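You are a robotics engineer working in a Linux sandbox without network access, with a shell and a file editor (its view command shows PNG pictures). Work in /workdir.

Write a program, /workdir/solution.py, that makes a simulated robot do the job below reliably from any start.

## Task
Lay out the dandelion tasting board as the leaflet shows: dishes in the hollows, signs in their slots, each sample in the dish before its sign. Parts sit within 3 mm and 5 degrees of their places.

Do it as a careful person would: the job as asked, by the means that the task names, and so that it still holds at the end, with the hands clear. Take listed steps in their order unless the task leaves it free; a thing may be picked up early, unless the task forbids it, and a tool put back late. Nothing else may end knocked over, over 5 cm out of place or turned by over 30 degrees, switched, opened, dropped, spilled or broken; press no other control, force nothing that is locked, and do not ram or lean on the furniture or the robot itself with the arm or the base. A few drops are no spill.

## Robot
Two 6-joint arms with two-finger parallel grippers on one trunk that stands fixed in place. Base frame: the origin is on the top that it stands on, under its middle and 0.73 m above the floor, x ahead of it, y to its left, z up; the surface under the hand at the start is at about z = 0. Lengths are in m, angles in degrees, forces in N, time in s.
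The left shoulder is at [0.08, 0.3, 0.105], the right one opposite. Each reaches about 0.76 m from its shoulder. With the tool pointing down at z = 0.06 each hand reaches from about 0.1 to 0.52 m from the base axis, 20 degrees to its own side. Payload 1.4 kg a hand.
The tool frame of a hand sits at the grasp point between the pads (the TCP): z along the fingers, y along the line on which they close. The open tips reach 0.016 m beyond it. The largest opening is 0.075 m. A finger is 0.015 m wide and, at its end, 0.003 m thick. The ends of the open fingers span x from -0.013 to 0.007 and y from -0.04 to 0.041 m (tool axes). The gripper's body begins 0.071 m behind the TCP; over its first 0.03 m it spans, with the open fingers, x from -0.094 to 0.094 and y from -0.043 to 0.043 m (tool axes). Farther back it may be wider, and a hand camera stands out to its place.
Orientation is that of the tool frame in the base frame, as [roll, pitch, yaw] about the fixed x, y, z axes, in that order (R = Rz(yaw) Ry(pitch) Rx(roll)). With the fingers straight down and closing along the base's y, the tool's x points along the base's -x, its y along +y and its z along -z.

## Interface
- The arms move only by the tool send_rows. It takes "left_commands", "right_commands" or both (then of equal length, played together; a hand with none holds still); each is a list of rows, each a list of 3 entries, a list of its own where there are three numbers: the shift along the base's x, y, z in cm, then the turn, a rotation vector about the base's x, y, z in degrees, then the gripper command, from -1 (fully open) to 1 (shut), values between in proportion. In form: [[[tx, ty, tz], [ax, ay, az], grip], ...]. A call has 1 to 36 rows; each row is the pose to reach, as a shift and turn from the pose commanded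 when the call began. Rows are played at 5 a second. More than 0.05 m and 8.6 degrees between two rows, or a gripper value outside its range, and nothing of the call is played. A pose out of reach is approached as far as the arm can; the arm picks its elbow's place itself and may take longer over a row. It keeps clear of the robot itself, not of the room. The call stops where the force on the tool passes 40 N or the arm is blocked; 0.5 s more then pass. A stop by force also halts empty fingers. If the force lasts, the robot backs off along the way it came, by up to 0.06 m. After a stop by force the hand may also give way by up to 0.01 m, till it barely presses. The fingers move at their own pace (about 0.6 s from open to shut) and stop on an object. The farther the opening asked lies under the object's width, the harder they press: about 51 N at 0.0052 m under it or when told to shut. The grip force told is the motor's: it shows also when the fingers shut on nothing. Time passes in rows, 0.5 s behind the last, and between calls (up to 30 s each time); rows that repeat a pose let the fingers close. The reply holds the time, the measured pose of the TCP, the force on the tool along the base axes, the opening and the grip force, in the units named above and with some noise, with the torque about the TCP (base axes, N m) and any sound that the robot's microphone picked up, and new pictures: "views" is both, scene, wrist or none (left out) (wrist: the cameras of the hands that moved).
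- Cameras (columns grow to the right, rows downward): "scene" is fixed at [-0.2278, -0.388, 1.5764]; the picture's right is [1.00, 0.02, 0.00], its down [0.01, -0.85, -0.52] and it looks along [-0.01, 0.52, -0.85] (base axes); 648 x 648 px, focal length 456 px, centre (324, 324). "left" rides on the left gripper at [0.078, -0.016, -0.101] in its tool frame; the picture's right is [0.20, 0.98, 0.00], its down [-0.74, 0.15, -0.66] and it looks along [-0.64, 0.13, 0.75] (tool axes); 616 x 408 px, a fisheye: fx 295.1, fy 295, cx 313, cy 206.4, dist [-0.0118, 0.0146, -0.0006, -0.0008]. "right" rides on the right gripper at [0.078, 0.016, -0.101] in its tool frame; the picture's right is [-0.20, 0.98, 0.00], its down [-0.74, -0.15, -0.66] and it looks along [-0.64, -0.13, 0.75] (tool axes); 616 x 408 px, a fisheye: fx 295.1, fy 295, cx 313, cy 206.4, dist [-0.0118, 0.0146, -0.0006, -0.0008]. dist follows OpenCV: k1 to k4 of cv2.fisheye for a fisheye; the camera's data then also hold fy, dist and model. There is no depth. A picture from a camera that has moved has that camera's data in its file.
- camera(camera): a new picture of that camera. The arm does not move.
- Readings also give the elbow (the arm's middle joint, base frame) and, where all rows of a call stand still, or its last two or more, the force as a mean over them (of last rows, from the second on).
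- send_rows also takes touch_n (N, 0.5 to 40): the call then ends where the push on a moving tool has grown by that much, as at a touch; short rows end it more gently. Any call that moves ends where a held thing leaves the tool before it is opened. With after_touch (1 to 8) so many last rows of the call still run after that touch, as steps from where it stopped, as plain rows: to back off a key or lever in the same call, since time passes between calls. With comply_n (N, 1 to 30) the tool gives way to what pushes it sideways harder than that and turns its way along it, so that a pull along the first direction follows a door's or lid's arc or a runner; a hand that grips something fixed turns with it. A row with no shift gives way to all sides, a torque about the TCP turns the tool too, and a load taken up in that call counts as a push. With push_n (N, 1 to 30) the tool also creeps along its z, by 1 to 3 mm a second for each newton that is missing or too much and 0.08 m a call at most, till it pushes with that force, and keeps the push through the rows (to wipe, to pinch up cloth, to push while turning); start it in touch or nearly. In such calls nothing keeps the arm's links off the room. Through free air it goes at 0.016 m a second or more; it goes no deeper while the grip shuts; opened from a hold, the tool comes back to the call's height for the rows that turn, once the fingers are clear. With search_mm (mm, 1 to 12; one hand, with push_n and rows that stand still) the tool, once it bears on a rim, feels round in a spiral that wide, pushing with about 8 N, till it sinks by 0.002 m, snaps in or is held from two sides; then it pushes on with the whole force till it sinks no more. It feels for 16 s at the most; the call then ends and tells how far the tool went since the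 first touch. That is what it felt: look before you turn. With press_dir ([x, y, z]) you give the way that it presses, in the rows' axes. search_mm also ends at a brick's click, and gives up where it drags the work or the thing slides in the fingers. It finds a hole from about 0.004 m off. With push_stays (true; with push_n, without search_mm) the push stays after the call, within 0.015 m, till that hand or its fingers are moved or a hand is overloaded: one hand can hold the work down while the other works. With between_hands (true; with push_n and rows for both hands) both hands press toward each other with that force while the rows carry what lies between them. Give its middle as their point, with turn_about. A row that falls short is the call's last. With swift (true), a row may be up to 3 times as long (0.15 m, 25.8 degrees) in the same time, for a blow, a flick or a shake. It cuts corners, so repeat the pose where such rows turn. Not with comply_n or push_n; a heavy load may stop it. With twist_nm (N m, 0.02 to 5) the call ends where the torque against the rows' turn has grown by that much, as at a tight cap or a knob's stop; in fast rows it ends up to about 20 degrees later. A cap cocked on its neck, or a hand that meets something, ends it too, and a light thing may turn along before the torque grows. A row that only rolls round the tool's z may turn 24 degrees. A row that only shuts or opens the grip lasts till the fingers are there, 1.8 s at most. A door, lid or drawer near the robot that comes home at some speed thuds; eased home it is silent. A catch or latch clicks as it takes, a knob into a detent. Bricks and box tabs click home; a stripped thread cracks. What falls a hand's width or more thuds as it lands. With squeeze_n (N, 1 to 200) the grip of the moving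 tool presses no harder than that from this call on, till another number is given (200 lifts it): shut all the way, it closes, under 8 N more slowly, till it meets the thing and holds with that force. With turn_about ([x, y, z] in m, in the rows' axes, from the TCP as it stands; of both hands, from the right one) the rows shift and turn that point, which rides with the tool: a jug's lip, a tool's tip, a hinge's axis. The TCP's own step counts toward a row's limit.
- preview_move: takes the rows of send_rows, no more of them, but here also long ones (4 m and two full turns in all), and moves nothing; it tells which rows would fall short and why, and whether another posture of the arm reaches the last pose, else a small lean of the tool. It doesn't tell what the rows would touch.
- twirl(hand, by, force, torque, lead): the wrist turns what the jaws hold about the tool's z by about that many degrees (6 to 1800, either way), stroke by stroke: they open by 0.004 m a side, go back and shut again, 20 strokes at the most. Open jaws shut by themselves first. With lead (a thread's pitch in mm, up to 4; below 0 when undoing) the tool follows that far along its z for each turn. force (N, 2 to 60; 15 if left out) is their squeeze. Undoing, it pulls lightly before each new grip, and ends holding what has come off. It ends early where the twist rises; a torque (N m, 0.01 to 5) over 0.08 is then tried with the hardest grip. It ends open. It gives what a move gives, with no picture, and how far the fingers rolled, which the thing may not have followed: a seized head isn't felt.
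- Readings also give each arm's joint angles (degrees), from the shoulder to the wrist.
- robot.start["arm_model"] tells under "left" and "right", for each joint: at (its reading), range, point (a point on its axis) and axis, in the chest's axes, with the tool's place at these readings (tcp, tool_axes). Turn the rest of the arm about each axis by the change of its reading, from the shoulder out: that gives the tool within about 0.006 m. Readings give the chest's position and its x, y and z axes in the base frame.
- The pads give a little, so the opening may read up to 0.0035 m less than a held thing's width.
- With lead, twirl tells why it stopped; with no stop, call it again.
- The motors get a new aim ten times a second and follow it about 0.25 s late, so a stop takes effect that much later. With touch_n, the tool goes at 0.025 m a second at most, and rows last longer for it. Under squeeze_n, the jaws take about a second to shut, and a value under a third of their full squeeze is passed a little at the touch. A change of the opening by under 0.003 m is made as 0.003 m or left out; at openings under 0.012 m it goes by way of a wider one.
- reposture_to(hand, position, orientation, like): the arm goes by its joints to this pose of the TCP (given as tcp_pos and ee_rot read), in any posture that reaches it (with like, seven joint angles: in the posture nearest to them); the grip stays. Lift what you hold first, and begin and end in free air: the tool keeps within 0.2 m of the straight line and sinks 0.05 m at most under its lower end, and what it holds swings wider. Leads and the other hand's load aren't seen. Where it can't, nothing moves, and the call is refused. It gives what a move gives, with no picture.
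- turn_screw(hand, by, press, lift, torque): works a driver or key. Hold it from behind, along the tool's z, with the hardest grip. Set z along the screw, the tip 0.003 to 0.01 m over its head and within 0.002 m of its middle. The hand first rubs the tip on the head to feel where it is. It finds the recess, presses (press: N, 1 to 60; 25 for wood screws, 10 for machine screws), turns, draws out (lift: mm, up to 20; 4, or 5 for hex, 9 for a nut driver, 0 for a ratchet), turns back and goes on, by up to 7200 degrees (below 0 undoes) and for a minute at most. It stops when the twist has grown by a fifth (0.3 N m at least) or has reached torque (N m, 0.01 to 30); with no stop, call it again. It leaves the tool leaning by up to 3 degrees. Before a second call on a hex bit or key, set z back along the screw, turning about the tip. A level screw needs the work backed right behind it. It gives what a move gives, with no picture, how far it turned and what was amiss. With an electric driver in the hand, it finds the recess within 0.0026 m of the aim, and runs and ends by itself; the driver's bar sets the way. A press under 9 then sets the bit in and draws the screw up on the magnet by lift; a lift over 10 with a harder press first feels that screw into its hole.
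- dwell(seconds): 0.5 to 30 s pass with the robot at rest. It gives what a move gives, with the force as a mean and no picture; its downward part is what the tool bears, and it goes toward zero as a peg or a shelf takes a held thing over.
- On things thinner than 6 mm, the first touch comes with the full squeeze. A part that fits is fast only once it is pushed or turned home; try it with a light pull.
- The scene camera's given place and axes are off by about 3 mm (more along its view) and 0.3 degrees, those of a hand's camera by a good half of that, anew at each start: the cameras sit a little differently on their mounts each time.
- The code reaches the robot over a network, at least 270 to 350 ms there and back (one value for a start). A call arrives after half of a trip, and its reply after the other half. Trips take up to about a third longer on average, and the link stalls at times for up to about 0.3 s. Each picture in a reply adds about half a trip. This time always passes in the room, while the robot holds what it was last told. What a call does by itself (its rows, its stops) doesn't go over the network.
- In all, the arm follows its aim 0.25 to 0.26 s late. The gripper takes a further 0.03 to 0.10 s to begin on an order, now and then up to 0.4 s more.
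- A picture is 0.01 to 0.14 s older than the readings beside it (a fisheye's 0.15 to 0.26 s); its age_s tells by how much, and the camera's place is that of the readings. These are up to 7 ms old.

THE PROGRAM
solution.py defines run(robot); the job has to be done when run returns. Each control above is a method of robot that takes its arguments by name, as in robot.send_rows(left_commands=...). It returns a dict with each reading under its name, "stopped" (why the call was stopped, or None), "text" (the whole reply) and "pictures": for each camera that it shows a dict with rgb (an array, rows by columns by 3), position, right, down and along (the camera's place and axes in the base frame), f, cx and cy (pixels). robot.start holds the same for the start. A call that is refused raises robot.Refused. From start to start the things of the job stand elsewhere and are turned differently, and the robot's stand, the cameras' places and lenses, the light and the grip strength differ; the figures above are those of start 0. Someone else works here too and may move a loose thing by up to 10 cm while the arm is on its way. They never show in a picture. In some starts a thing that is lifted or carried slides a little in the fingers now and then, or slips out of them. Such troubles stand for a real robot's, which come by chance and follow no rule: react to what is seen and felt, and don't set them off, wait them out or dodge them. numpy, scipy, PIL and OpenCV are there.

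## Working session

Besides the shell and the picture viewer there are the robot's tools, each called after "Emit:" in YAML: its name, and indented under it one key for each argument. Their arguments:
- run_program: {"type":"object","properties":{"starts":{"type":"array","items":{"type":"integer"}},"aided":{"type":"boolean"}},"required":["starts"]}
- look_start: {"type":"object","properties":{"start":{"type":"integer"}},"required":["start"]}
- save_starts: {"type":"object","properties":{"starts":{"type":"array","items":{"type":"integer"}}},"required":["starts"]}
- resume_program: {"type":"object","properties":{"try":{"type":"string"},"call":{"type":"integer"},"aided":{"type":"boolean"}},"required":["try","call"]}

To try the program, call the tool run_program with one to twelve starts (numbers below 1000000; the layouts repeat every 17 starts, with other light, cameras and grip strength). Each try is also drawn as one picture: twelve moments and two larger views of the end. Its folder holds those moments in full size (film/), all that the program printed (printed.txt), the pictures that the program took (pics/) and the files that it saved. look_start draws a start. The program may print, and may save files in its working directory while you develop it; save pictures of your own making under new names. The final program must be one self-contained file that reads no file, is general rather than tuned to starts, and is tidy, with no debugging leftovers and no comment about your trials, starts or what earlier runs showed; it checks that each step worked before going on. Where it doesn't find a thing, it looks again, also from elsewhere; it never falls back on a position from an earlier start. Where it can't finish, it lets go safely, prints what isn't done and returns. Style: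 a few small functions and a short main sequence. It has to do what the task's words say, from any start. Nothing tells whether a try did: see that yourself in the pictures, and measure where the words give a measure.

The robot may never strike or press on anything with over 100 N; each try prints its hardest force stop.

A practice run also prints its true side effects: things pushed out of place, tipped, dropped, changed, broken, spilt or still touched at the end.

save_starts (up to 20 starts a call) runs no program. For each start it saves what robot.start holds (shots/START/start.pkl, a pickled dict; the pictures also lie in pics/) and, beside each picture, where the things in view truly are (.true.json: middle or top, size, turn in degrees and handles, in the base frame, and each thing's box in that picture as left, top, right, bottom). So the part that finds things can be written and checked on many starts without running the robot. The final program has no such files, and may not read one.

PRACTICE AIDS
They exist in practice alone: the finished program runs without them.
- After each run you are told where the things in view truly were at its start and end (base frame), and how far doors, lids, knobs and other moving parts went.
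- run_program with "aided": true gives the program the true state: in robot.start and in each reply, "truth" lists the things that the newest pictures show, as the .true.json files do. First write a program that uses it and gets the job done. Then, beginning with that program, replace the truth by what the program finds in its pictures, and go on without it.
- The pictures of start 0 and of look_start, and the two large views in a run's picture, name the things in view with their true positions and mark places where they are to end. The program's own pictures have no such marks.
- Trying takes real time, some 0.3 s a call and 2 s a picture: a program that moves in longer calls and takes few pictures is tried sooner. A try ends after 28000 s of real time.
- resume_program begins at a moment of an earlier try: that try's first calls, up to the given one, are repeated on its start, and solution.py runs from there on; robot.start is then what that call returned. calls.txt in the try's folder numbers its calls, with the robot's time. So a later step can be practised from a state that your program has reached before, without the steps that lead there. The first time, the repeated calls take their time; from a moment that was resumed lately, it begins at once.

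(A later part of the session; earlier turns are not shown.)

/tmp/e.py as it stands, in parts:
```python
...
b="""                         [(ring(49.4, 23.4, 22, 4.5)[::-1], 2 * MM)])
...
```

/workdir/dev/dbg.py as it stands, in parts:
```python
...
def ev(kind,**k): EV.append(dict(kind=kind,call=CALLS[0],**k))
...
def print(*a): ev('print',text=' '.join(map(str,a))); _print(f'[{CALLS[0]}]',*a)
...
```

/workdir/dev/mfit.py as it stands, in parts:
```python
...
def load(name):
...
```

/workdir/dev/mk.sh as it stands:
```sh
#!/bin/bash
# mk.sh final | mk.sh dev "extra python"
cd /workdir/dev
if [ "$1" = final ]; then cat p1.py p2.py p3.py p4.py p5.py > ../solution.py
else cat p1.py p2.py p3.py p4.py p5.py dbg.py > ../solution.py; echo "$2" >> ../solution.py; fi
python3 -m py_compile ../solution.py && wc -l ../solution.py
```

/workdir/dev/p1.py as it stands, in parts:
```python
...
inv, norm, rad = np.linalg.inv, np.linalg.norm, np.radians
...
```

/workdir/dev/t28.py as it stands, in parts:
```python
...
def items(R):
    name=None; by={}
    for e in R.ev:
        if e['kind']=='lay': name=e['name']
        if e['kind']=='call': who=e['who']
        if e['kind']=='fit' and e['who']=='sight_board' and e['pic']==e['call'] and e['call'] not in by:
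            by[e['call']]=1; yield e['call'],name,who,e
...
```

Emit:
run_program:
  starts: [400,401,402,403,404,405,406,407,408,409]
  aided: true

```text
start 400: the program ran to its end; ended at 1070 s after 312 calls; force stops 0; side effects: none; picture: runs/035_start400/film.png
truly, at the start (base frame, m): tasting board middle [0.414, 0.307, 0.013], turned -94.0 degrees; tasting dish middle [0.259, 0.535, 0.011], turned -90.0 degrees; lettuce sign middle [0.463, -0.018, 0.038], turned -57.0 degrees; lettuce heart middle [0.195, 0.146, 0.014], turned -31.0 degrees; tasting dish middle [0.248, 0.643, 0.011], turned -124.0 degrees; leaf sign middle [0.478, 0.063, 0.038], turned -57.0 degrees; dandelion leaf sprig middle [0.243, 0.418, 0.01], turned -105.0 degrees; tasting dish middle [0.463, 0.531, 0.011], turned -84.0 degrees; flower sign middle [0.51, 0.013, 0.038], turned -57.0 degrees; dandelion bloom middle [0.357, 0.031, 0.009], turned -111.0 degrees; tasting dish middle [0.432, 0.63, 0.011], turned -94.0 degrees; root sign middle [0.43, 0.033, 0.038], turned -57.0 degrees; root stick middle [0.246, 0.293, 0.01], turned 51.0 degrees; mill hopper middle [0.452, -0.255, 0.023], turned -90.0 degrees; grounds drawer middle [0.298, -0.246, 0.024], turned -86.0 degrees; spindle cap middle [0.377, -0.135, 0.009], turned -90.0 degrees
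truly, at the end (base frame, m): tasting board middle [0.414, 0.307, 0.013], turned -94.0 degrees; tasting dish middle [0.386, 0.188, 0.031], turned -95.0 degrees; lettuce sign middle [0.483, 0.422, 0.042], turned -94.0 degrees; lettuce heart middle [0.406, 0.429, 0.038], turned -4.0 degrees; tasting dish middle [0.393, 0.268, 0.031], turned 86.0 degrees; leaf sign middle [0.479, 0.342, 0.042], turned -95.0 degrees; dandelion leaf sprig middle [0.399, 0.348, 0.034], turned -4.0 degrees; tasting dish middle [0.398, 0.347, 0.031], turned -94.0 degrees; flower sign middle [0.472, 0.262, 0.042], turned -95.0 degrees; dandelion bloom middle [0.394, 0.268, 0.033], turned 20.0 degrees; tasting dish middle [0.405, 0.429, 0.031], turned -94.0 degrees; root sign middle [0.467, 0.182, 0.042], turned -95.0 degrees; root stick middle [0.387, 0.188, 0.034], turned -4.0 degrees; mill hopper middle [0.452, -0.255, 0.023], turned -90.0 degrees; grounds drawer middle [0.298, -0.246, 0.024], turned -86.0 degrees; spindle cap middle [0.377, -0.135, 0.009], turned -90.0 degrees
{}
[311] The board is laid out.
dis(-1.6,-0.7,z20,-1d,t0) dis(-0.2,-0.4,z20,0d,t0) dis(-0.8,-1.2,z20,0d,t0) dis(0.5,1.1,z20,0d,t0) rooS(-0.0,-1.0,z10,-1d,t0) bloS(-0.6,-0.8,z10,-1d,t0) sprS(0.8,-0.6,z10,-1d,t0) letS(-0.8,-0.5,z10,0d,t3) roo(-0.6,-0.6,z24,0d,t0) blo(0.8,-0.3,z24,24d,t0) spr(0.2,-0.1,z24,0d,t0) let(1.5,1.1,z24,0d,t0)
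calls 311 pics 184 cpu 54

start 401: the program ran to its end; ended at 1006 s after 304 calls; force stops 0; side effects: none; picture: runs/035_start401/film.png
truly, at the start (base frame, m): tasting board middle [0.393, 0.368, 0.013], turned -94.0 degrees; tasting dish middle [0.294, 0.607, 0.011], turned -90.0 degrees; lettuce sign middle [0.399, 0.025, 0.038], turned -92.0 degrees; lettuce heart middle [0.184, 0.131, 0.014], turned -36.0 degrees; tasting dish middle [0.305, 0.687, 0.011], turned -105.0 degrees; leaf sign middle [0.457, 0.083, 0.038], turned -92.0 degrees; dandelion leaf sprig middle [0.231, 0.448, 0.01], turned -55.0 degrees; tasting dish middle [0.423, 0.593, 0.011], turned -87.0 degrees; flower sign middle [0.455, 0.023, 0.038], turned -92.0 degrees; dandelion bloom middle [0.311, 0.084, 0.009], turned -102.0 degrees; tasting dish middle [0.469, 0.712, 0.011], turned -70.0 degrees; root sign middle [0.401, 0.085, 0.038], turned -92.0 degrees; root stick middle [0.226, 0.324, 0.01], turned 90.0 degrees; mill hopper middle [0.452, -0.205, 0.023], turned -90.0 degrees; grounds drawer middle [0.298, -0.196, 0.024], turned -86.0 degrees; burr spindle middle [0.447, -0.505, 0.073], turned -90.0 degrees
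truly, at the end (base frame, m): tasting board middle [0.393, 0.368, 0.013], turned -94.0 degrees; tasting dish middle [0.366, 0.25, 0.031], turned -94.0 degrees; lettuce sign middle [0.464, 0.484, 0.042], turned -95.0 degrees; lettuce heart middle [0.383, 0.489, 0.038], turned -4.0 degrees; tasting dish middle [0.372, 0.33, 0.031], turned -94.0 degrees; leaf sign middle [0.458, 0.404, 0.042], turned -94.0 degrees; dandelion leaf sprig middle [0.378, 0.409, 0.034], turned -3.0 degrees; tasting dish middle [0.377, 0.409, 0.031], turned -94.0 degrees; flower sign middle [0.453, 0.324, 0.042], turned -94.0 degrees; dandelion bloom middle [0.373, 0.33, 0.033], turned 18.0 degrees; tasting dish middle [0.384, 0.49, 0.031], turned -95.0 degrees; root sign middle [0.447, 0.244, 0.042], turned -94.0 degrees; root stick middle [0.366, 0.249, 0.034], turned -4.0 degrees; mill hopper middle [0.452, -0.205, 0.023], turned -90.0 degrees; grounds drawer middle [0.298, -0.196, 0.024], turned -86.0 degrees; burr spindle middle [0.447, -0.505, 0.073], turned -90.0 degrees
{}
[303] The board is laid out.
dis(-0.7,0.4,z20,0d,t0) dis(-0.3,0.6,z20,0d,t0) dis(-0.8,-0.2,z20,0d,t0) dis(0.5,1.1,z20,-1d,t0) rooS(0.9,0.1,z10,0d,t0) bloS(1.3,0.3,z10,0d,t0) sprS(0.7,0.4,z10,0d,t0) letS(1.1,0.7,z10,-1d,t0) roo(-0.6,-0.6,z24,0d,t0) blo(0.7,0.7,z24,22d,t0) spr(0.2,-0.1,z24,1d,t0) let(-0.4,0.0,z24,0d,t0)
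calls 303 pics 179 cpu 54

start 402: the program ran to its end; ended at 1223 s after 355 calls; force stops 0; side effects: none; picture: runs/035_start402/film.png
truly, at the start (base frame, m): tasting board middle [0.399, 0.362, 0.013], turned -92.0 degrees; tasting dish middle [0.306, 0.596, 0.011], turned -82.0 degrees; lettuce sign middle [0.431, 0.032, 0.038], turned -65.0 degrees; lettuce heart middle [0.236, 0.042, 0.014], turned -12.0 degrees; tasting dish middle [0.303, 0.708, 0.011], turned -128.0 degrees; leaf sign middle [0.457, 0.11, 0.038], turned -65.0 degrees; dandelion leaf sprig middle [0.237, 0.459, 0.01], turned -120.0 degrees; tasting dish middle [0.433, 0.59, 0.011], turned -92.0 degrees; flower sign middle [0.482, 0.056, 0.038], turned -65.0 degrees; tasting dish middle [0.551, 0.674, 0.011], turned -86.0 degrees; root sign middle [0.406, 0.087, 0.038], turned -65.0 degrees; root stick middle [0.248, 0.248, 0.01], turned 88.0 degrees; mill hopper middle [0.452, -0.205, 0.023], turned -90.0 degrees; grounds drawer middle [0.298, -0.196, 0.024], turned -86.0 degrees; burr spindle middle [0.447, -0.505, 0.073], turned -90.0 degrees; spindle holder middle [0.447, -0.505, 0.01], turned -90.0 degrees
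truly, at the end (base frame, m): tasting board middle [0.399, 0.362, 0.013], turned -92.0 degrees; tasting dish middle [0.376, 0.243, 0.031], turned -92.0 degrees; lettuce sign middle [0.465, 0.48, 0.042], turned -93.0 degrees; lettuce heart middle [0.386, 0.484, 0.038], turned -2.0 degrees; tasting dish middle [0.378, 0.323, 0.031], turned -92.0 degrees; leaf sign middle [0.462, 0.4, 0.042], turned -92.0 degrees; dandelion leaf sprig middle [0.381, 0.403, 0.034], turned -2.0 degrees; tasting dish middle [0.382, 0.402, 0.031], turned -92.0 degrees; flower sign middle [0.459, 0.32, 0.042], turned -93.0 degrees; dandelion bloom middle [0.379, 0.322, 0.033], turned 46.0 degrees; tasting dish middle [0.385, 0.483, 0.031], turned -92.0 degrees; root sign middle [0.456, 0.24, 0.042], turned -93.0 degrees; root stick middle [0.375, 0.243, 0.034], turned -2.0 degrees; mill hopper middle [0.452, -0.205, 0.023], turned -90.0 degrees; grounds drawer middle [0.298, -0.196, 0.024], turned -86.0 degrees; burr spindle middle [0.447, -0.505, 0.073], turned -90.0 degrees
{}
[101] Trying again: the dish for the lettuce is no longer where it was
[354] The board is laid out.
dis(-0.8,0.3,z20,0d,t0) dis(-1.6,0.3,z20,0d,t0) dis(-0.4,-0.6,z20,0d,t0) dis(-0.2,0.4,z20,0d,t0) rooS(-0.4,0.1,z10,-1d,t0) bloS(-0.2,0.1,z10,-1d,t0) sprS(0.0,0.2,z10,0d,t0) letS(0.2,0.2,z10,-1d,t0) roo(-1.8,0.2,z24,0d,t0) blo(-0.6,-0.7,z24,48d,t0) spr(-1.4,0.3,z24,0d,t0) let(0.8,1.5,z24,0d,t0)
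calls 354 pics 210 cpu 69

start 403: the program ran to its end; ended at 1046 s after 310 calls; force stops 0; side effects: none; picture: runs/035_start403/film.png
truly, at the start (base frame, m): tasting board middle [0.385, 0.225, 0.013], turned -91.0 degrees; tasting dish middle [0.188, 0.427, 0.011], turned -53.0 degrees; lettuce sign middle [0.493, -0.112, 0.038], turned -70.0 degrees; lettuce heart middle [0.157, 0.04, 0.014], turned 19.0 degrees; tasting dish middle [0.302, 0.527, 0.011], turned -83.0 degrees; leaf sign middle [0.525, -0.036, 0.038], turned -70.0 degrees; dandelion leaf sprig middle [0.254, 0.285, 0.01], turned -94.0 degrees; tasting dish middle [0.415, 0.443, 0.011], turned -90.0 degrees; flower sign middle [0.545, -0.092, 0.038], turned -70.0 degrees; dandelion bloom middle [0.284, -0.001, 0.009], turned -57.0 degrees; tasting dish middle [0.449, 0.521, 0.011], turned -97.0 degrees; root sign middle [0.472, -0.055, 0.038], turned -70.0 degrees; root stick middle [0.214, 0.155, 0.01], turned 103.0 degrees; mill hopper middle [0.452, -0.355, 0.023], turned -90.0 degrees; spindle cap middle [0.377, -0.235, 0.009], turned -90.0 degrees; grounds drawer middle [0.298, -0.346, 0.024], turned -86.0 degrees
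truly, at the end (base frame, m): tasting board middle [0.385, 0.225, 0.013], turned -91.0 degrees; tasting dish middle [0.365, 0.105, 0.031], turned -91.0 degrees; lettuce sign middle [0.451, 0.343, 0.042], turned -92.0 degrees; lettuce heart middle [0.371, 0.345, 0.038], turned -2.0 degrees; tasting dish middle [0.366, 0.185, 0.031], turned -91.0 degrees; leaf sign middle [0.449, 0.263, 0.042], turned -94.0 degrees; dandelion leaf sprig middle [0.369, 0.266, 0.034], turned -1.0 degrees; tasting dish middle [0.368, 0.266, 0.031], turned -91.0 degrees; flower sign middle [0.446, 0.183, 0.042], turned -92.0 degrees; dandelion bloom middle [0.367, 0.186, 0.033], turned -91.0 degrees; tasting dish middle [0.37, 0.346, 0.031], turned -92.0 degrees; root sign middle [0.445, 0.103, 0.042], turned -92.0 degrees; root stick middle [0.365, 0.106, 0.034], turned -1.0 degrees; mill hopper middle [0.452, -0.355, 0.023], turned -90.0 degrees; spindle cap middle [0.377, -0.235, 0.009], turned -90.0 degrees; grounds drawer middle [0.298, -0.346, 0.024], turned -86.0 degrees
{}
[309] The board is laid out.
dis(0.1,-0.3,z20,0d,t0) dis(-0.3,-0.3,z20,0d,t0) dis(0.3,0.7,z20,0d,t0) dis(0.9,0.7,z20,-1d,t0) rooS(0.5,-0.9,z10,-1d,t0) bloS(0.1,-0.9,z10,-1d,t0) sprS(1.7,-0.9,z10,-3d,t0) letS(2.3,-0.9,z10,-1d,t0) roo(0.1,0.7,z24,0d,t0) blo(0.7,0.7,z24,-90d,t0) spr(1.3,0.7,z24,0d,t0) let(1.9,-0.3,z24,-1d,t0)
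calls 309 pics 184 cpu 55

start 404: the program ran to its end; ended at 1045 s after 314 calls; force stops 0; side effects: none; picture: runs/035_start404/film.png
truly, at the start (base frame, m): tasting board middle [0.426, 0.321, 0.013], turned -90.0 degrees; tasting dish middle [0.197, 0.527, 0.011], turned -116.0 degrees; lettuce sign middle [0.384, 0.041, 0.038], turned -102.0 degrees; lettuce heart middle [0.237, 0.032, 0.014], turned -8.0 degrees; tasting dish middle [0.266, 0.626, 0.011], turned -84.0 degrees; leaf sign middle [0.452, 0.088, 0.038], turned -102.0 degrees; dandelion leaf sprig middle [0.303, 0.455, 0.01], turned -93.0 degrees; tasting dish middle [0.431, 0.551, 0.011], turned -78.0 degrees; flower sign middle [0.439, 0.029, 0.038], turned -102.0 degrees; dandelion bloom middle [0.227, 0.197, 0.009], turned -99.0 degrees; tasting dish middle [0.521, 0.633, 0.011], turned -86.0 degrees; root sign middle [0.397, 0.1, 0.038], turned -102.0 degrees; root stick middle [0.288, 0.221, 0.01], turned 73.0 degrees; mill hopper middle [0.452, -0.255, 0.023], turned -90.0 degrees; grounds drawer middle [0.298, -0.246, 0.024], turned -86.0 degrees; spindle cap middle [0.377, -0.135, 0.009], turned -90.0 degrees
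truly, at the end (base frame, m): tasting board middle [0.426, 0.321, 0.013], turned -90.0 degrees; tasting dish middle [0.407, 0.281, 0.031], turned -90.0 degrees; lettuce sign middle [0.488, 0.441, 0.042], turned -90.0 degrees; lettuce heart middle [0.407, 0.441, 0.038], turned 0.0 degrees; tasting dish middle [0.406, 0.2, 0.031], turned -90.0 degrees; leaf sign middle [0.488, 0.361, 0.042], turned -91.0 degrees; dandelion leaf sprig middle [0.406, 0.361, 0.034], turned 1.0 degrees; tasting dish middle [0.407, 0.361, 0.031], turned -90.0 degrees; flower sign middle [0.488, 0.281, 0.042], turned -90.0 degrees; dandelion bloom middle [0.407, 0.282, 0.033], turned -158.0 degrees; tasting dish middle [0.407, 0.441, 0.031], turned -90.0 degrees; root sign middle [0.487, 0.201, 0.042], turned -90.0 degrees; root stick middle [0.407, 0.2, 0.034], turned 0.0 degrees; mill hopper middle [0.452, -0.255, 0.023], turned -90.0 degrees; grounds drawer middle [0.298, -0.246, 0.024], turned -86.0 degrees; spindle cap middle [0.377, -0.135, 0.009], turned -90.0 degrees
{}
[313] The board is laid out.
dis(-2.0,-1.0,z20,0d,t0) dis(-1.0,0.0,z20,0d,t0) dis(-1.0,-0.0,z20,0d,t0) dis(-1.0,0.0,z20,0d,t0) rooS(-0.6,0.0,z10,0d,t0) bloS(0.4,0.0,z10,0d,t0) sprS(0.4,-0.0,z10,-1d,t0) letS(0.4,0.0,z10,0d,t0) roo(-1.0,-1.0,z24,0d,t0) blo(-1.0,1.0,z24,-158d,t0) spr(-2.0,-0.0,z24,1d,t0) let(-1.0,0.0,z24,0d,t0)
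calls 313 pics 181 cpu 56

start 405: the program ran to its end; ended at 1083 s after 327 calls; force stops 0; side effects: none; picture: runs/035_start405/film.png
truly, at the start (base frame, m): tasting board middle [0.388, 0.361, 0.013], turned -89.0 degrees; tasting dish middle [0.226, 0.596, 0.011], turned -69.0 degrees; lettuce sign middle [0.393, 0.033, 0.038], turned -85.0 degrees; tasting dish middle [0.302, 0.704, 0.011], turned -100.0 degrees; leaf sign middle [0.444, 0.097, 0.038], turned -85.0 degrees; dandelion leaf sprig middle [0.239, 0.464, 0.01], turned -85.0 degrees; tasting dish middle [0.506, 0.612, 0.011], turned -91.0 degrees; flower sign middle [0.449, 0.037, 0.038], turned -85.0 degrees; dandelion bloom middle [0.296, 0.109, 0.009], turned -129.0 degrees; tasting dish middle [0.375, 0.618, 0.011], turned -98.0 degrees; root sign middle [0.389, 0.092, 0.038], turned -85.0 degrees; root stick middle [0.226, 0.344, 0.01], turned 114.0 degrees; mill hopper middle [0.452, -0.205, 0.023], turned -90.0 degrees; grounds drawer middle [0.298, -0.196, 0.024], turned -86.0 degrees; burr spindle middle [0.447, -0.505, 0.073], turned -90.0 degrees; tasting leaflet middle [0.631, 0.294, 0.133], turned -89.0 degrees
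truly, at the end (base frame, m): tasting board middle [0.388, 0.361, 0.013], turned -89.0 degrees; tasting dish middle [0.371, 0.241, 0.031], turned -89.0 degrees; lettuce sign middle [0.448, 0.482, 0.042], turned -89.0 degrees; lettuce heart middle [0.368, 0.481, 0.038], turned 1.0 degrees; tasting dish middle [0.369, 0.402, 0.031], turned 91.0 degrees; leaf sign middle [0.449, 0.402, 0.042], turned -90.0 degrees; dandelion leaf sprig middle [0.369, 0.401, 0.034], turned 1.0 degrees; tasting dish middle [0.368, 0.481, 0.031], turned -90.0 degrees; flower sign middle [0.45, 0.323, 0.042], turned -89.0 degrees; dandelion bloom middle [0.37, 0.322, 0.033], turned -12.0 degrees; tasting dish middle [0.37, 0.321, 0.031], turned -89.0 degrees; root sign middle [0.451, 0.242, 0.042], turned -90.0 degrees; root stick middle [0.372, 0.241, 0.034], turned 1.0 degrees; mill hopper middle [0.452, -0.205, 0.023], turned -90.0 degrees; grounds drawer middle [0.298, -0.196, 0.024], turned -86.0 degrees; burr spindle middle [0.447, -0.505, 0.073], turned -90.0 degrees
{}
[251] Trying again: the fingers do not get down beside the lettuce
[326] The board is laid out.
dis(-1.1,0.3,z20,0d,t0) dis(-0.7,0.3,z20,0d,t0) dis(-0.3,1.3,z20,0d,t0) dis(0.1,0.3,z20,-1d,t0) rooS(-0.7,-0.1,z10,-1d,t0) bloS(-0.3,0.9,z10,0d,t0) sprS(0.1,-0.1,z10,-1d,t0) letS(0.5,-0.1,z10,0d,t0) roo(-0.1,0.3,z24,0d,t0) blo(-0.7,1.3,z24,-13d,t0) spr(-0.3,0.3,z24,0d,t0) let(0.1,0.3,z24,0d,t0)
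calls 326 pics 188 cpu 53

start 406: the program ran to its end; ended at 1079 s after 323 calls; force stops 0; side effects: none; picture: runs/035_start406/film.png
truly, at the start (base frame, m): tasting board middle [0.393, 0.376, 0.013], turned -90.0 degrees; tasting dish middle [0.178, 0.565, 0.011], turned -84.0 degrees; lettuce sign middle [0.432, 0.022, 0.038], turned -70.0 degrees; lettuce heart middle [0.291, 0.035, 0.014], turned 26.0 degrees; tasting dish middle [0.294, 0.655, 0.011], turned -106.0 degrees; leaf sign middle [0.464, 0.098, 0.038], turned -70.0 degrees; dandelion leaf sprig middle [0.19, 0.424, 0.01], turned -52.0 degrees; tasting dish middle [0.464, 0.606, 0.011], turned -83.0 degrees; flower sign middle [0.485, 0.042, 0.038], turned -70.0 degrees; dandelion bloom middle [0.284, 0.12, 0.009], turned -122.0 degrees; tasting dish middle [0.516, 0.71, 0.011], turned -58.0 degrees; root sign middle [0.412, 0.079, 0.038], turned -70.0 degrees; root stick middle [0.261, 0.323, 0.01], turned 83.0 degrees; mill hopper middle [0.452, -0.205, 0.023], turned -90.0 degrees; grounds drawer middle [0.298, -0.196, 0.024], turned -86.0 degrees; burr spindle middle [0.447, -0.505, 0.073], turned -90.0 degrees
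truly, at the end (base frame, m): tasting board middle [0.393, 0.376, 0.013], turned -90.0 degrees; tasting dish middle [0.375, 0.256, 0.031], turned -90.0 degrees; lettuce sign middle [0.455, 0.497, 0.042], turned -90.0 degrees; lettuce heart middle [0.374, 0.496, 0.038], turned 0.0 degrees; tasting dish middle [0.375, 0.337, 0.031], turned -90.0 degrees; leaf sign middle [0.455, 0.417, 0.042], turned -91.0 degrees; dandelion leaf sprig middle [0.376, 0.416, 0.034], turned 2.0 degrees; tasting dish middle [0.375, 0.416, 0.031], turned -90.0 degrees; flower sign middle [0.455, 0.336, 0.042], turned -90.0 degrees; dandelion bloom middle [0.375, 0.336, 0.033], turned 19.0 degrees; tasting dish middle [0.375, 0.497, 0.031], turned -90.0 degrees; root sign middle [0.456, 0.257, 0.042], turned -90.0 degrees; root stick middle [0.375, 0.256, 0.034], turned 1.0 degrees; mill hopper middle [0.452, -0.205, 0.023], turned -90.0 degrees; grounds drawer middle [0.298, -0.196, 0.024], turned -86.0 degrees; burr spindle middle [0.447, -0.505, 0.073], turned -90.0 degrees
{}
[88] Trying again: stopped in row 5 (left hand): the held thing left the tool; the commanded pose is now the measured one
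[322] The board is laid out.
dis(-0.0,0.0,z20,0d,t0) dis(-0.0,1.0,z20,0d,t0) dis(-0.0,-0.0,z20,0d,t0) dis(-0.0,1.0,z20,0d,t0) rooS(1.4,1.0,z10,0d,t0) bloS(0.4,0.0,z10,0d,t0) sprS(0.4,1.0,z10,-1d,t0) letS(0.4,1.0,z10,0d,t0) roo(-0.0,0.0,z24,1d,t0) blo(-0.0,0.0,z24,19d,t0) spr(1.0,-0.0,z24,2d,t0) let(-1.0,0.0,z24,0d,t0)
calls 322 pics 191 cpu 61

start 407: the program ran to its end; ended at 1050 s after 310 calls; force stops 0; side effects: none; picture: runs/035_start407/film.png
truly, at the start (base frame, m): tasting board middle [0.403, 0.32, 0.013], turned -93.0 degrees; tasting dish middle [0.283, 0.552, 0.011], turned -83.0 degrees; lettuce sign middle [0.389, 0.045, 0.038], turned -90.0 degrees; lettuce heart middle [0.241, 0.012, 0.014], turned 20.0 degrees; tasting dish middle [0.276, 0.664, 0.011], turned -94.0 degrees; leaf sign middle [0.445, 0.105, 0.038], turned -90.0 degrees; dandelion leaf sprig middle [0.24, 0.412, 0.01], turned -79.0 degrees; tasting dish middle [0.485, 0.545, 0.011], turned -85.0 degrees; flower sign middle [0.445, 0.045, 0.038], turned -90.0 degrees; dandelion bloom middle [0.315, 0.09, 0.009], turned -106.0 degrees; tasting dish middle [0.468, 0.663, 0.011], turned -95.0 degrees; root sign middle [0.389, 0.105, 0.038], turned -90.0 degrees; root stick middle [0.238, 0.285, 0.01], turned 72.0 degrees; mill hopper middle [0.452, -0.255, 0.023], turned -90.0 degrees; grounds drawer middle [0.298, -0.246, 0.024], turned -86.0 degrees; spindle cap middle [0.377, -0.135, 0.009], turned -90.0 degrees
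truly, at the end (base frame, m): tasting board middle [0.403, 0.32, 0.013], turned -93.0 degrees; tasting dish middle [0.38, 0.2, 0.031], turned -93.0 degrees; lettuce sign middle [0.47, 0.437, 0.042], turned -93.0 degrees; lettuce heart middle [0.392, 0.44, 0.038], turned -2.0 degrees; tasting dish middle [0.382, 0.28, 0.031], turned -92.0 degrees; leaf sign middle [0.467, 0.357, 0.042], turned -94.0 degrees; dandelion leaf sprig middle [0.388, 0.361, 0.034], turned -2.0 degrees; tasting dish middle [0.387, 0.361, 0.031], turned -92.0 degrees; flower sign middle [0.463, 0.277, 0.042], turned -93.0 degrees; dandelion bloom middle [0.383, 0.281, 0.033], turned 8.0 degrees; tasting dish middle [0.391, 0.441, 0.031], turned -92.0 degrees; root sign middle [0.459, 0.197, 0.042], turned -93.0 degrees; root stick middle [0.38, 0.2, 0.034], turned -3.0 degrees; mill hopper middle [0.452, -0.255, 0.023], turned -90.0 degrees; grounds drawer middle [0.298, -0.246, 0.024], turned -86.0 degrees; spindle cap middle [0.377, -0.135, 0.009], turned -90.0 degrees
{}
[43] Trying again: the dish for the bloom is no longer where it was
[309] The board is laid out.
dis(1.3,-1.0,z20,0d,t0) dis(-0.9,-1.0,z20,1d,t0) dis(-0.1,0.1,z20,1d,t0) dis(-0.3,0.2,z20,1d,t0) rooS(0.8,0.1,z10,0d,t0) bloS(0.6,0.2,z10,0d,t0) sprS(0.4,0.3,z10,-1d,t0) letS(-0.8,0.3,z10,0d,t0) roo(1.3,-1.0,z24,0d,t0) blo(0.1,0.0,z24,11d,t0) spr(0.9,0.2,z24,1d,t0) let(0.7,-0.7,z24,1d,t0)
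calls 309 pics 183 cpu 54

start 408: the program ran to its end; ended at 1136 s after 329 calls; force stops 0; side effects: none; picture: runs/035_start408/film.png
truly, at the start (base frame, m): tasting board middle [0.414, 0.311, 0.013], turned -81.0 degrees; tasting dish middle [0.248, 0.547, 0.011], turned -97.0 degrees; lettuce sign middle [0.438, -0.004, 0.038], turned -87.0 degrees; lettuce heart middle [0.203, 0.115, 0.014], turned 19.0 degrees; tasting dish middle [0.222, 0.635, 0.011], turned -105.0 degrees; leaf sign middle [0.491, 0.059, 0.038], turned -87.0 degrees; dandelion leaf sprig middle [0.228, 0.43, 0.01], turned -89.0 degrees; tasting dish middle [0.464, 0.556, 0.011], turned -83.0 degrees; flower sign middle [0.494, -0.001, 0.038], turned -87.0 degrees; dandelion bloom middle [0.311, 0.076, 0.009], turned -68.0 degrees; tasting dish middle [0.458, 0.67, 0.011], turned -79.0 degrees; root sign middle [0.435, 0.056, 0.038], turned -87.0 degrees; root stick middle [0.219, 0.25, 0.01], turned 72.0 degrees; mill hopper middle [0.452, -0.255, 0.023], turned -90.0 degrees; grounds drawer middle [0.298, -0.246, 0.024], turned -86.0 degrees; spindle cap middle [0.377, -0.135, 0.009], turned -90.0 degrees
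truly, at the end (base frame, m): tasting board middle [0.414, 0.311, 0.013], turned -81.0 degrees; tasting dish middle [0.414, 0.19, 0.031], turned -81.0 degrees; lettuce sign middle [0.458, 0.439, 0.042], turned -82.0 degrees; lettuce heart middle [0.378, 0.427, 0.038], turned 9.0 degrees; tasting dish middle [0.402, 0.269, 0.031], turned -81.0 degrees; leaf sign middle [0.47, 0.36, 0.042], turned -82.0 degrees; dandelion leaf sprig middle [0.39, 0.349, 0.034], turned 9.0 degrees; tasting dish middle [0.39, 0.348, 0.031], turned -81.0 degrees; flower sign middle [0.482, 0.281, 0.042], turned -81.0 degrees; dandelion bloom middle [0.402, 0.27, 0.033], turned -103.0 degrees; tasting dish middle [0.378, 0.428, 0.031], turned -81.0 degrees; root sign middle [0.494, 0.202, 0.042], turned -81.0 degrees; root stick middle [0.414, 0.19, 0.034], turned 9.0 degrees; mill hopper middle [0.452, -0.255, 0.023], turned -90.0 degrees; grounds drawer middle [0.298, -0.246, 0.024], turned -86.0 degrees; spindle cap middle [0.377, -0.135, 0.009], turned -90.0 degrees
{}
[43] Trying again: the dish for the bloom is no longer where it was
[328] The board is laid out.
dis(-0.9,0.5,z20,0d,t0) dis(-0.4,0.4,z20,0d,t0) dis(0.1,0.3,z20,0d,t0) dis(0.7,1.2,z20,0d,t0) rooS(0.4,-0.2,z10,0d,t0) bloS(0.9,-0.3,z10,0d,t0) sprS(1.4,-0.4,z10,-1d,t0) letS(1.9,-0.5,z10,-1d,t0) roo(-0.9,0.5,z24,0d,t0) blo(-0.3,1.4,z24,-112d,t0) spr(0.2,1.3,z24,0d,t0) let(0.6,0.2,z24,0d,t0)
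calls 328 pics 202 cpu 64

start 409: the program ran to its end; ended at 962 s after 295 calls; force stops 0; side effects: none; picture: runs/035_start409/film.png
truly, at the start (base frame, m): tasting board middle [0.428, 0.309, 0.013], turned -86.0 degrees; tasting dish middle [0.284, 0.55, 0.011], turned -91.0 degrees; lettuce sign middle [0.419, 0.025, 0.038], turned -99.0 degrees; lettuce heart middle [0.334, 0.024, 0.014], turned -19.0 degrees; tasting dish middle [0.253, 0.646, 0.011], turned -94.0 degrees; leaf sign middle [0.484, 0.076, 0.038], turned -99.0 degrees; dandelion leaf sprig middle [0.263, 0.37, 0.01], turned -108.0 degrees; tasting dish middle [0.409, 0.545, 0.011], turned -71.0 degrees; flower sign middle [0.475, 0.017, 0.038], turned -99.0 degrees; dandelion bloom middle [0.24, 0.121, 0.009], turned -116.0 degrees; tasting dish middle [0.551, 0.603, 0.011], turned -85.0 degrees; root sign middle [0.428, 0.085, 0.038], turned -99.0 degrees; root stick middle [0.281, 0.207, 0.01], turned 95.0 degrees; mill hopper middle [0.452, -0.255, 0.023], turned -90.0 degrees; grounds drawer middle [0.298, -0.246, 0.024], turned -86.0 degrees; spindle cap middle [0.377, -0.135, 0.009], turned -90.0 degrees
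truly, at the end (base frame, m): tasting board middle [0.428, 0.309, 0.013], turned -86.0 degrees; tasting dish middle [0.417, 0.188, 0.031], turned -86.0 degrees; lettuce sign middle [0.482, 0.433, 0.042], turned -86.0 degrees; lettuce heart middle [0.401, 0.428, 0.038], turned 3.0 degrees; tasting dish middle [0.411, 0.268, 0.031], turned -86.0 degrees; leaf sign middle [0.487, 0.353, 0.042], turned -87.0 degrees; dandelion leaf sprig middle [0.407, 0.347, 0.034], turned 4.0 degrees; tasting dish middle [0.406, 0.348, 0.031], turned -87.0 degrees; flower sign middle [0.491, 0.273, 0.042], turned -86.0 degrees; dandelion bloom middle [0.412, 0.269, 0.033], turned -146.0 degrees; tasting dish middle [0.402, 0.428, 0.031], turned -87.0 degrees; root sign middle [0.498, 0.193, 0.042], turned -87.0 degrees; root stick middle [0.417, 0.188, 0.034], turned 4.0 degrees; mill hopper middle [0.452, -0.255, 0.023], turned -90.0 degrees; grounds drawer middle [0.298, -0.246, 0.024], turned -86.0 degrees; spindle cap middle [0.377, -0.135, 0.009], turned -90.0 degrees
{}
[294] The board is laid out.
dis(-1.4,0.1,z20,0d,t0) dis(-1.8,0.3,z20,0d,t0) dis(-1.2,0.4,z20,-1d,t0) dis(0.4,0.5,z20,-1d,t0) rooS(0.1,-0.6,z10,-1d,t0) bloS(-1.3,-0.3,z10,0d,t3) sprS(0.3,-0.2,z10,-1d,t0) letS(0.9,-0.1,z10,0d,t0) roo(-1.4,0.1,z24,0d,t0) blo(-0.8,1.2,z24,-150d,t0) spr(-0.3,-0.6,z24,0d,t0) let(-0.6,0.6,z24,-1d,t0)
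calls 294 pics 170 cpu 53
```

```bash
cd /workdir/dev; python3 - <<'E'
import pickle,numpy as np,collections
TN={'lettuce':'lettuce heart','root':'root stick','sprig':'dandelion leaf sprig','bloom':'dandelion bloom'}
R={'root':-120,'bloom':-40,'sprig':40,'lettuce':120}
out=collections.defaultdict(list)
for s in range(400,410):
    e=pickle.load(open(f'/workdir/runs/035_start{s}/ev.pkl','rb'))
    end=e['end']; 
    for v in e['ev']:
        if v['kind']!='lying': continue
        T=v['truth']; b=[t for t in T if t['name']=='tasting board'] or [t for t in end if t['name']=='tasting board']; b=b[0]
        a=np.radians(b['yaw']+90); M=np.array([[np.cos(a),np.sin(a)],[-np.sin(a),np.cos(a)]])
        loc=lambda t:(np.array(t['centre'][:2])-b['centre'][:2])@M.T*1000-[-18,R[v['name']]]
        m=[loc(t) for t in T if t['name']==TN[v['name']]]; d=[loc(t) for t in T if t['name']=='tasting dish' and np.linalg.norm(loc(t))<10]
        if not m or not d: continue
        true=m[0]-d[0]/2
        out[v['name']].append(np.r_[v['seen'][:2]-true])
        if not v['ok']: print(s,v['name'],'redone: seen',v['seen'][:2].round(1),'true',true.round(1))
for k,v in out.items(): v=np.array(v); print(k,len(v),'seen-true mean',v.mean(0).round(2),'sd',v.std(0).round(2))
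E
grep -n "^SEEMS" p4.py
```

```text
405 lettuce redone: seen [ 2.2 -0.7] true [3.1 0.6]
405 lettuce redone: seen [ 2.4 -0.8] true [ 3.  -0.4]
407 bloom redone: seen [ 1.8 -0.4] true [ 1.6 -0.4]
sprig 20 seen-true mean [-0.21 -0.03] sd [0.48 0.33]
lettuce 22 seen-true mean [-0.77 -0.41] sd [0.43 0.48]
root 20 seen-true mean [0.26 0.06] sd [0.59 0.26]
bloom 21 seen-true mean [-0.29 -0.11] sd [0.59 0.41]
12:SEEMS_HELD = {'sprig': (1.1, 0.4), 'lettuce': (0.9, 0.5), 'root': (0.5, 0.1), 'bloom': (1.2, 0.5)}
13:SEEMS_LYING = {'sprig': (-0.4, -0.2), 'lettuce': (-0.8, -0.3), 'root': (0.1, 0.2), 'bloom': (-0.8, -0.3)}
```

```bash
cd /workdir/dev; sed -i "s/^SEEMS_HELD = .*/SEEMS_HELD = {'sprig': (1.1, 0.4), 'lettuce': (0.9, 0.5), 'root': (0.5, 0.1), 'bloom': (1.2, 0.4)}/; s/^SEEMS_LYING = .*/SEEMS_LYING = {'sprig': (-0.3, -0.1), 'lettuce': (-0.8, -0.3), 'root': (0.2, 0.1), 'bloom': (-0.4, -0.2)}/" p4.py; ./mk.sh final; mkdir -p old30; cp p[1-5].py old30/; diff <(cat old29/p[1-5].py) ../solution.py; awk 'length>120' ../solution.py | wc -l; md5sum ../solution.py; tail -9 ../solution.py
```

```text
1451 ../solution.py
885,886c885,886
< SEEMS_HELD = {'sprig': (0.9, 0.3), 'lettuce': (0.4, 0.5), 'root': (0.3, 0.1), 'bloom': (0.4, 0)}
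< SEEMS_LYING = {'sprig': (-0.4, -0.2), 'lettuce': (-0.8, -0.3), 'root': (0.1, 0.2), 'bloom': (-0.8, -0.3)}
---
> SEEMS_HELD = {'sprig': (1.1, 0.4), 'lettuce': (0.9, 0.5), 'root': (0.5, 0.1), 'bloom': (1.2, 0.4)}
> SEEMS_LYING = {'sprig': (-0.3, -0.1), 'lettuce': (-0.8, -0.3), 'root': (0.2, 0.1), 'bloom': (-0.4, -0.2)}
0
5de034c50869d4a697d27aafa695748a  ../solution.py

def run(robot):
    bench = Bench(Arm(robot))
    if not any(attempt(bench, bench.survey, twist) for twist in (0, 12, -6)):
        print('Nothing is laid out: the board or a sign is not to be found.')
        return
    undone = lay_out(bench)
    attempt(bench, bench.go, PARKED)
    print('Not in its place: ' + ', '.join(part.name for part in undone) if undone else 'The board is laid out.')
```

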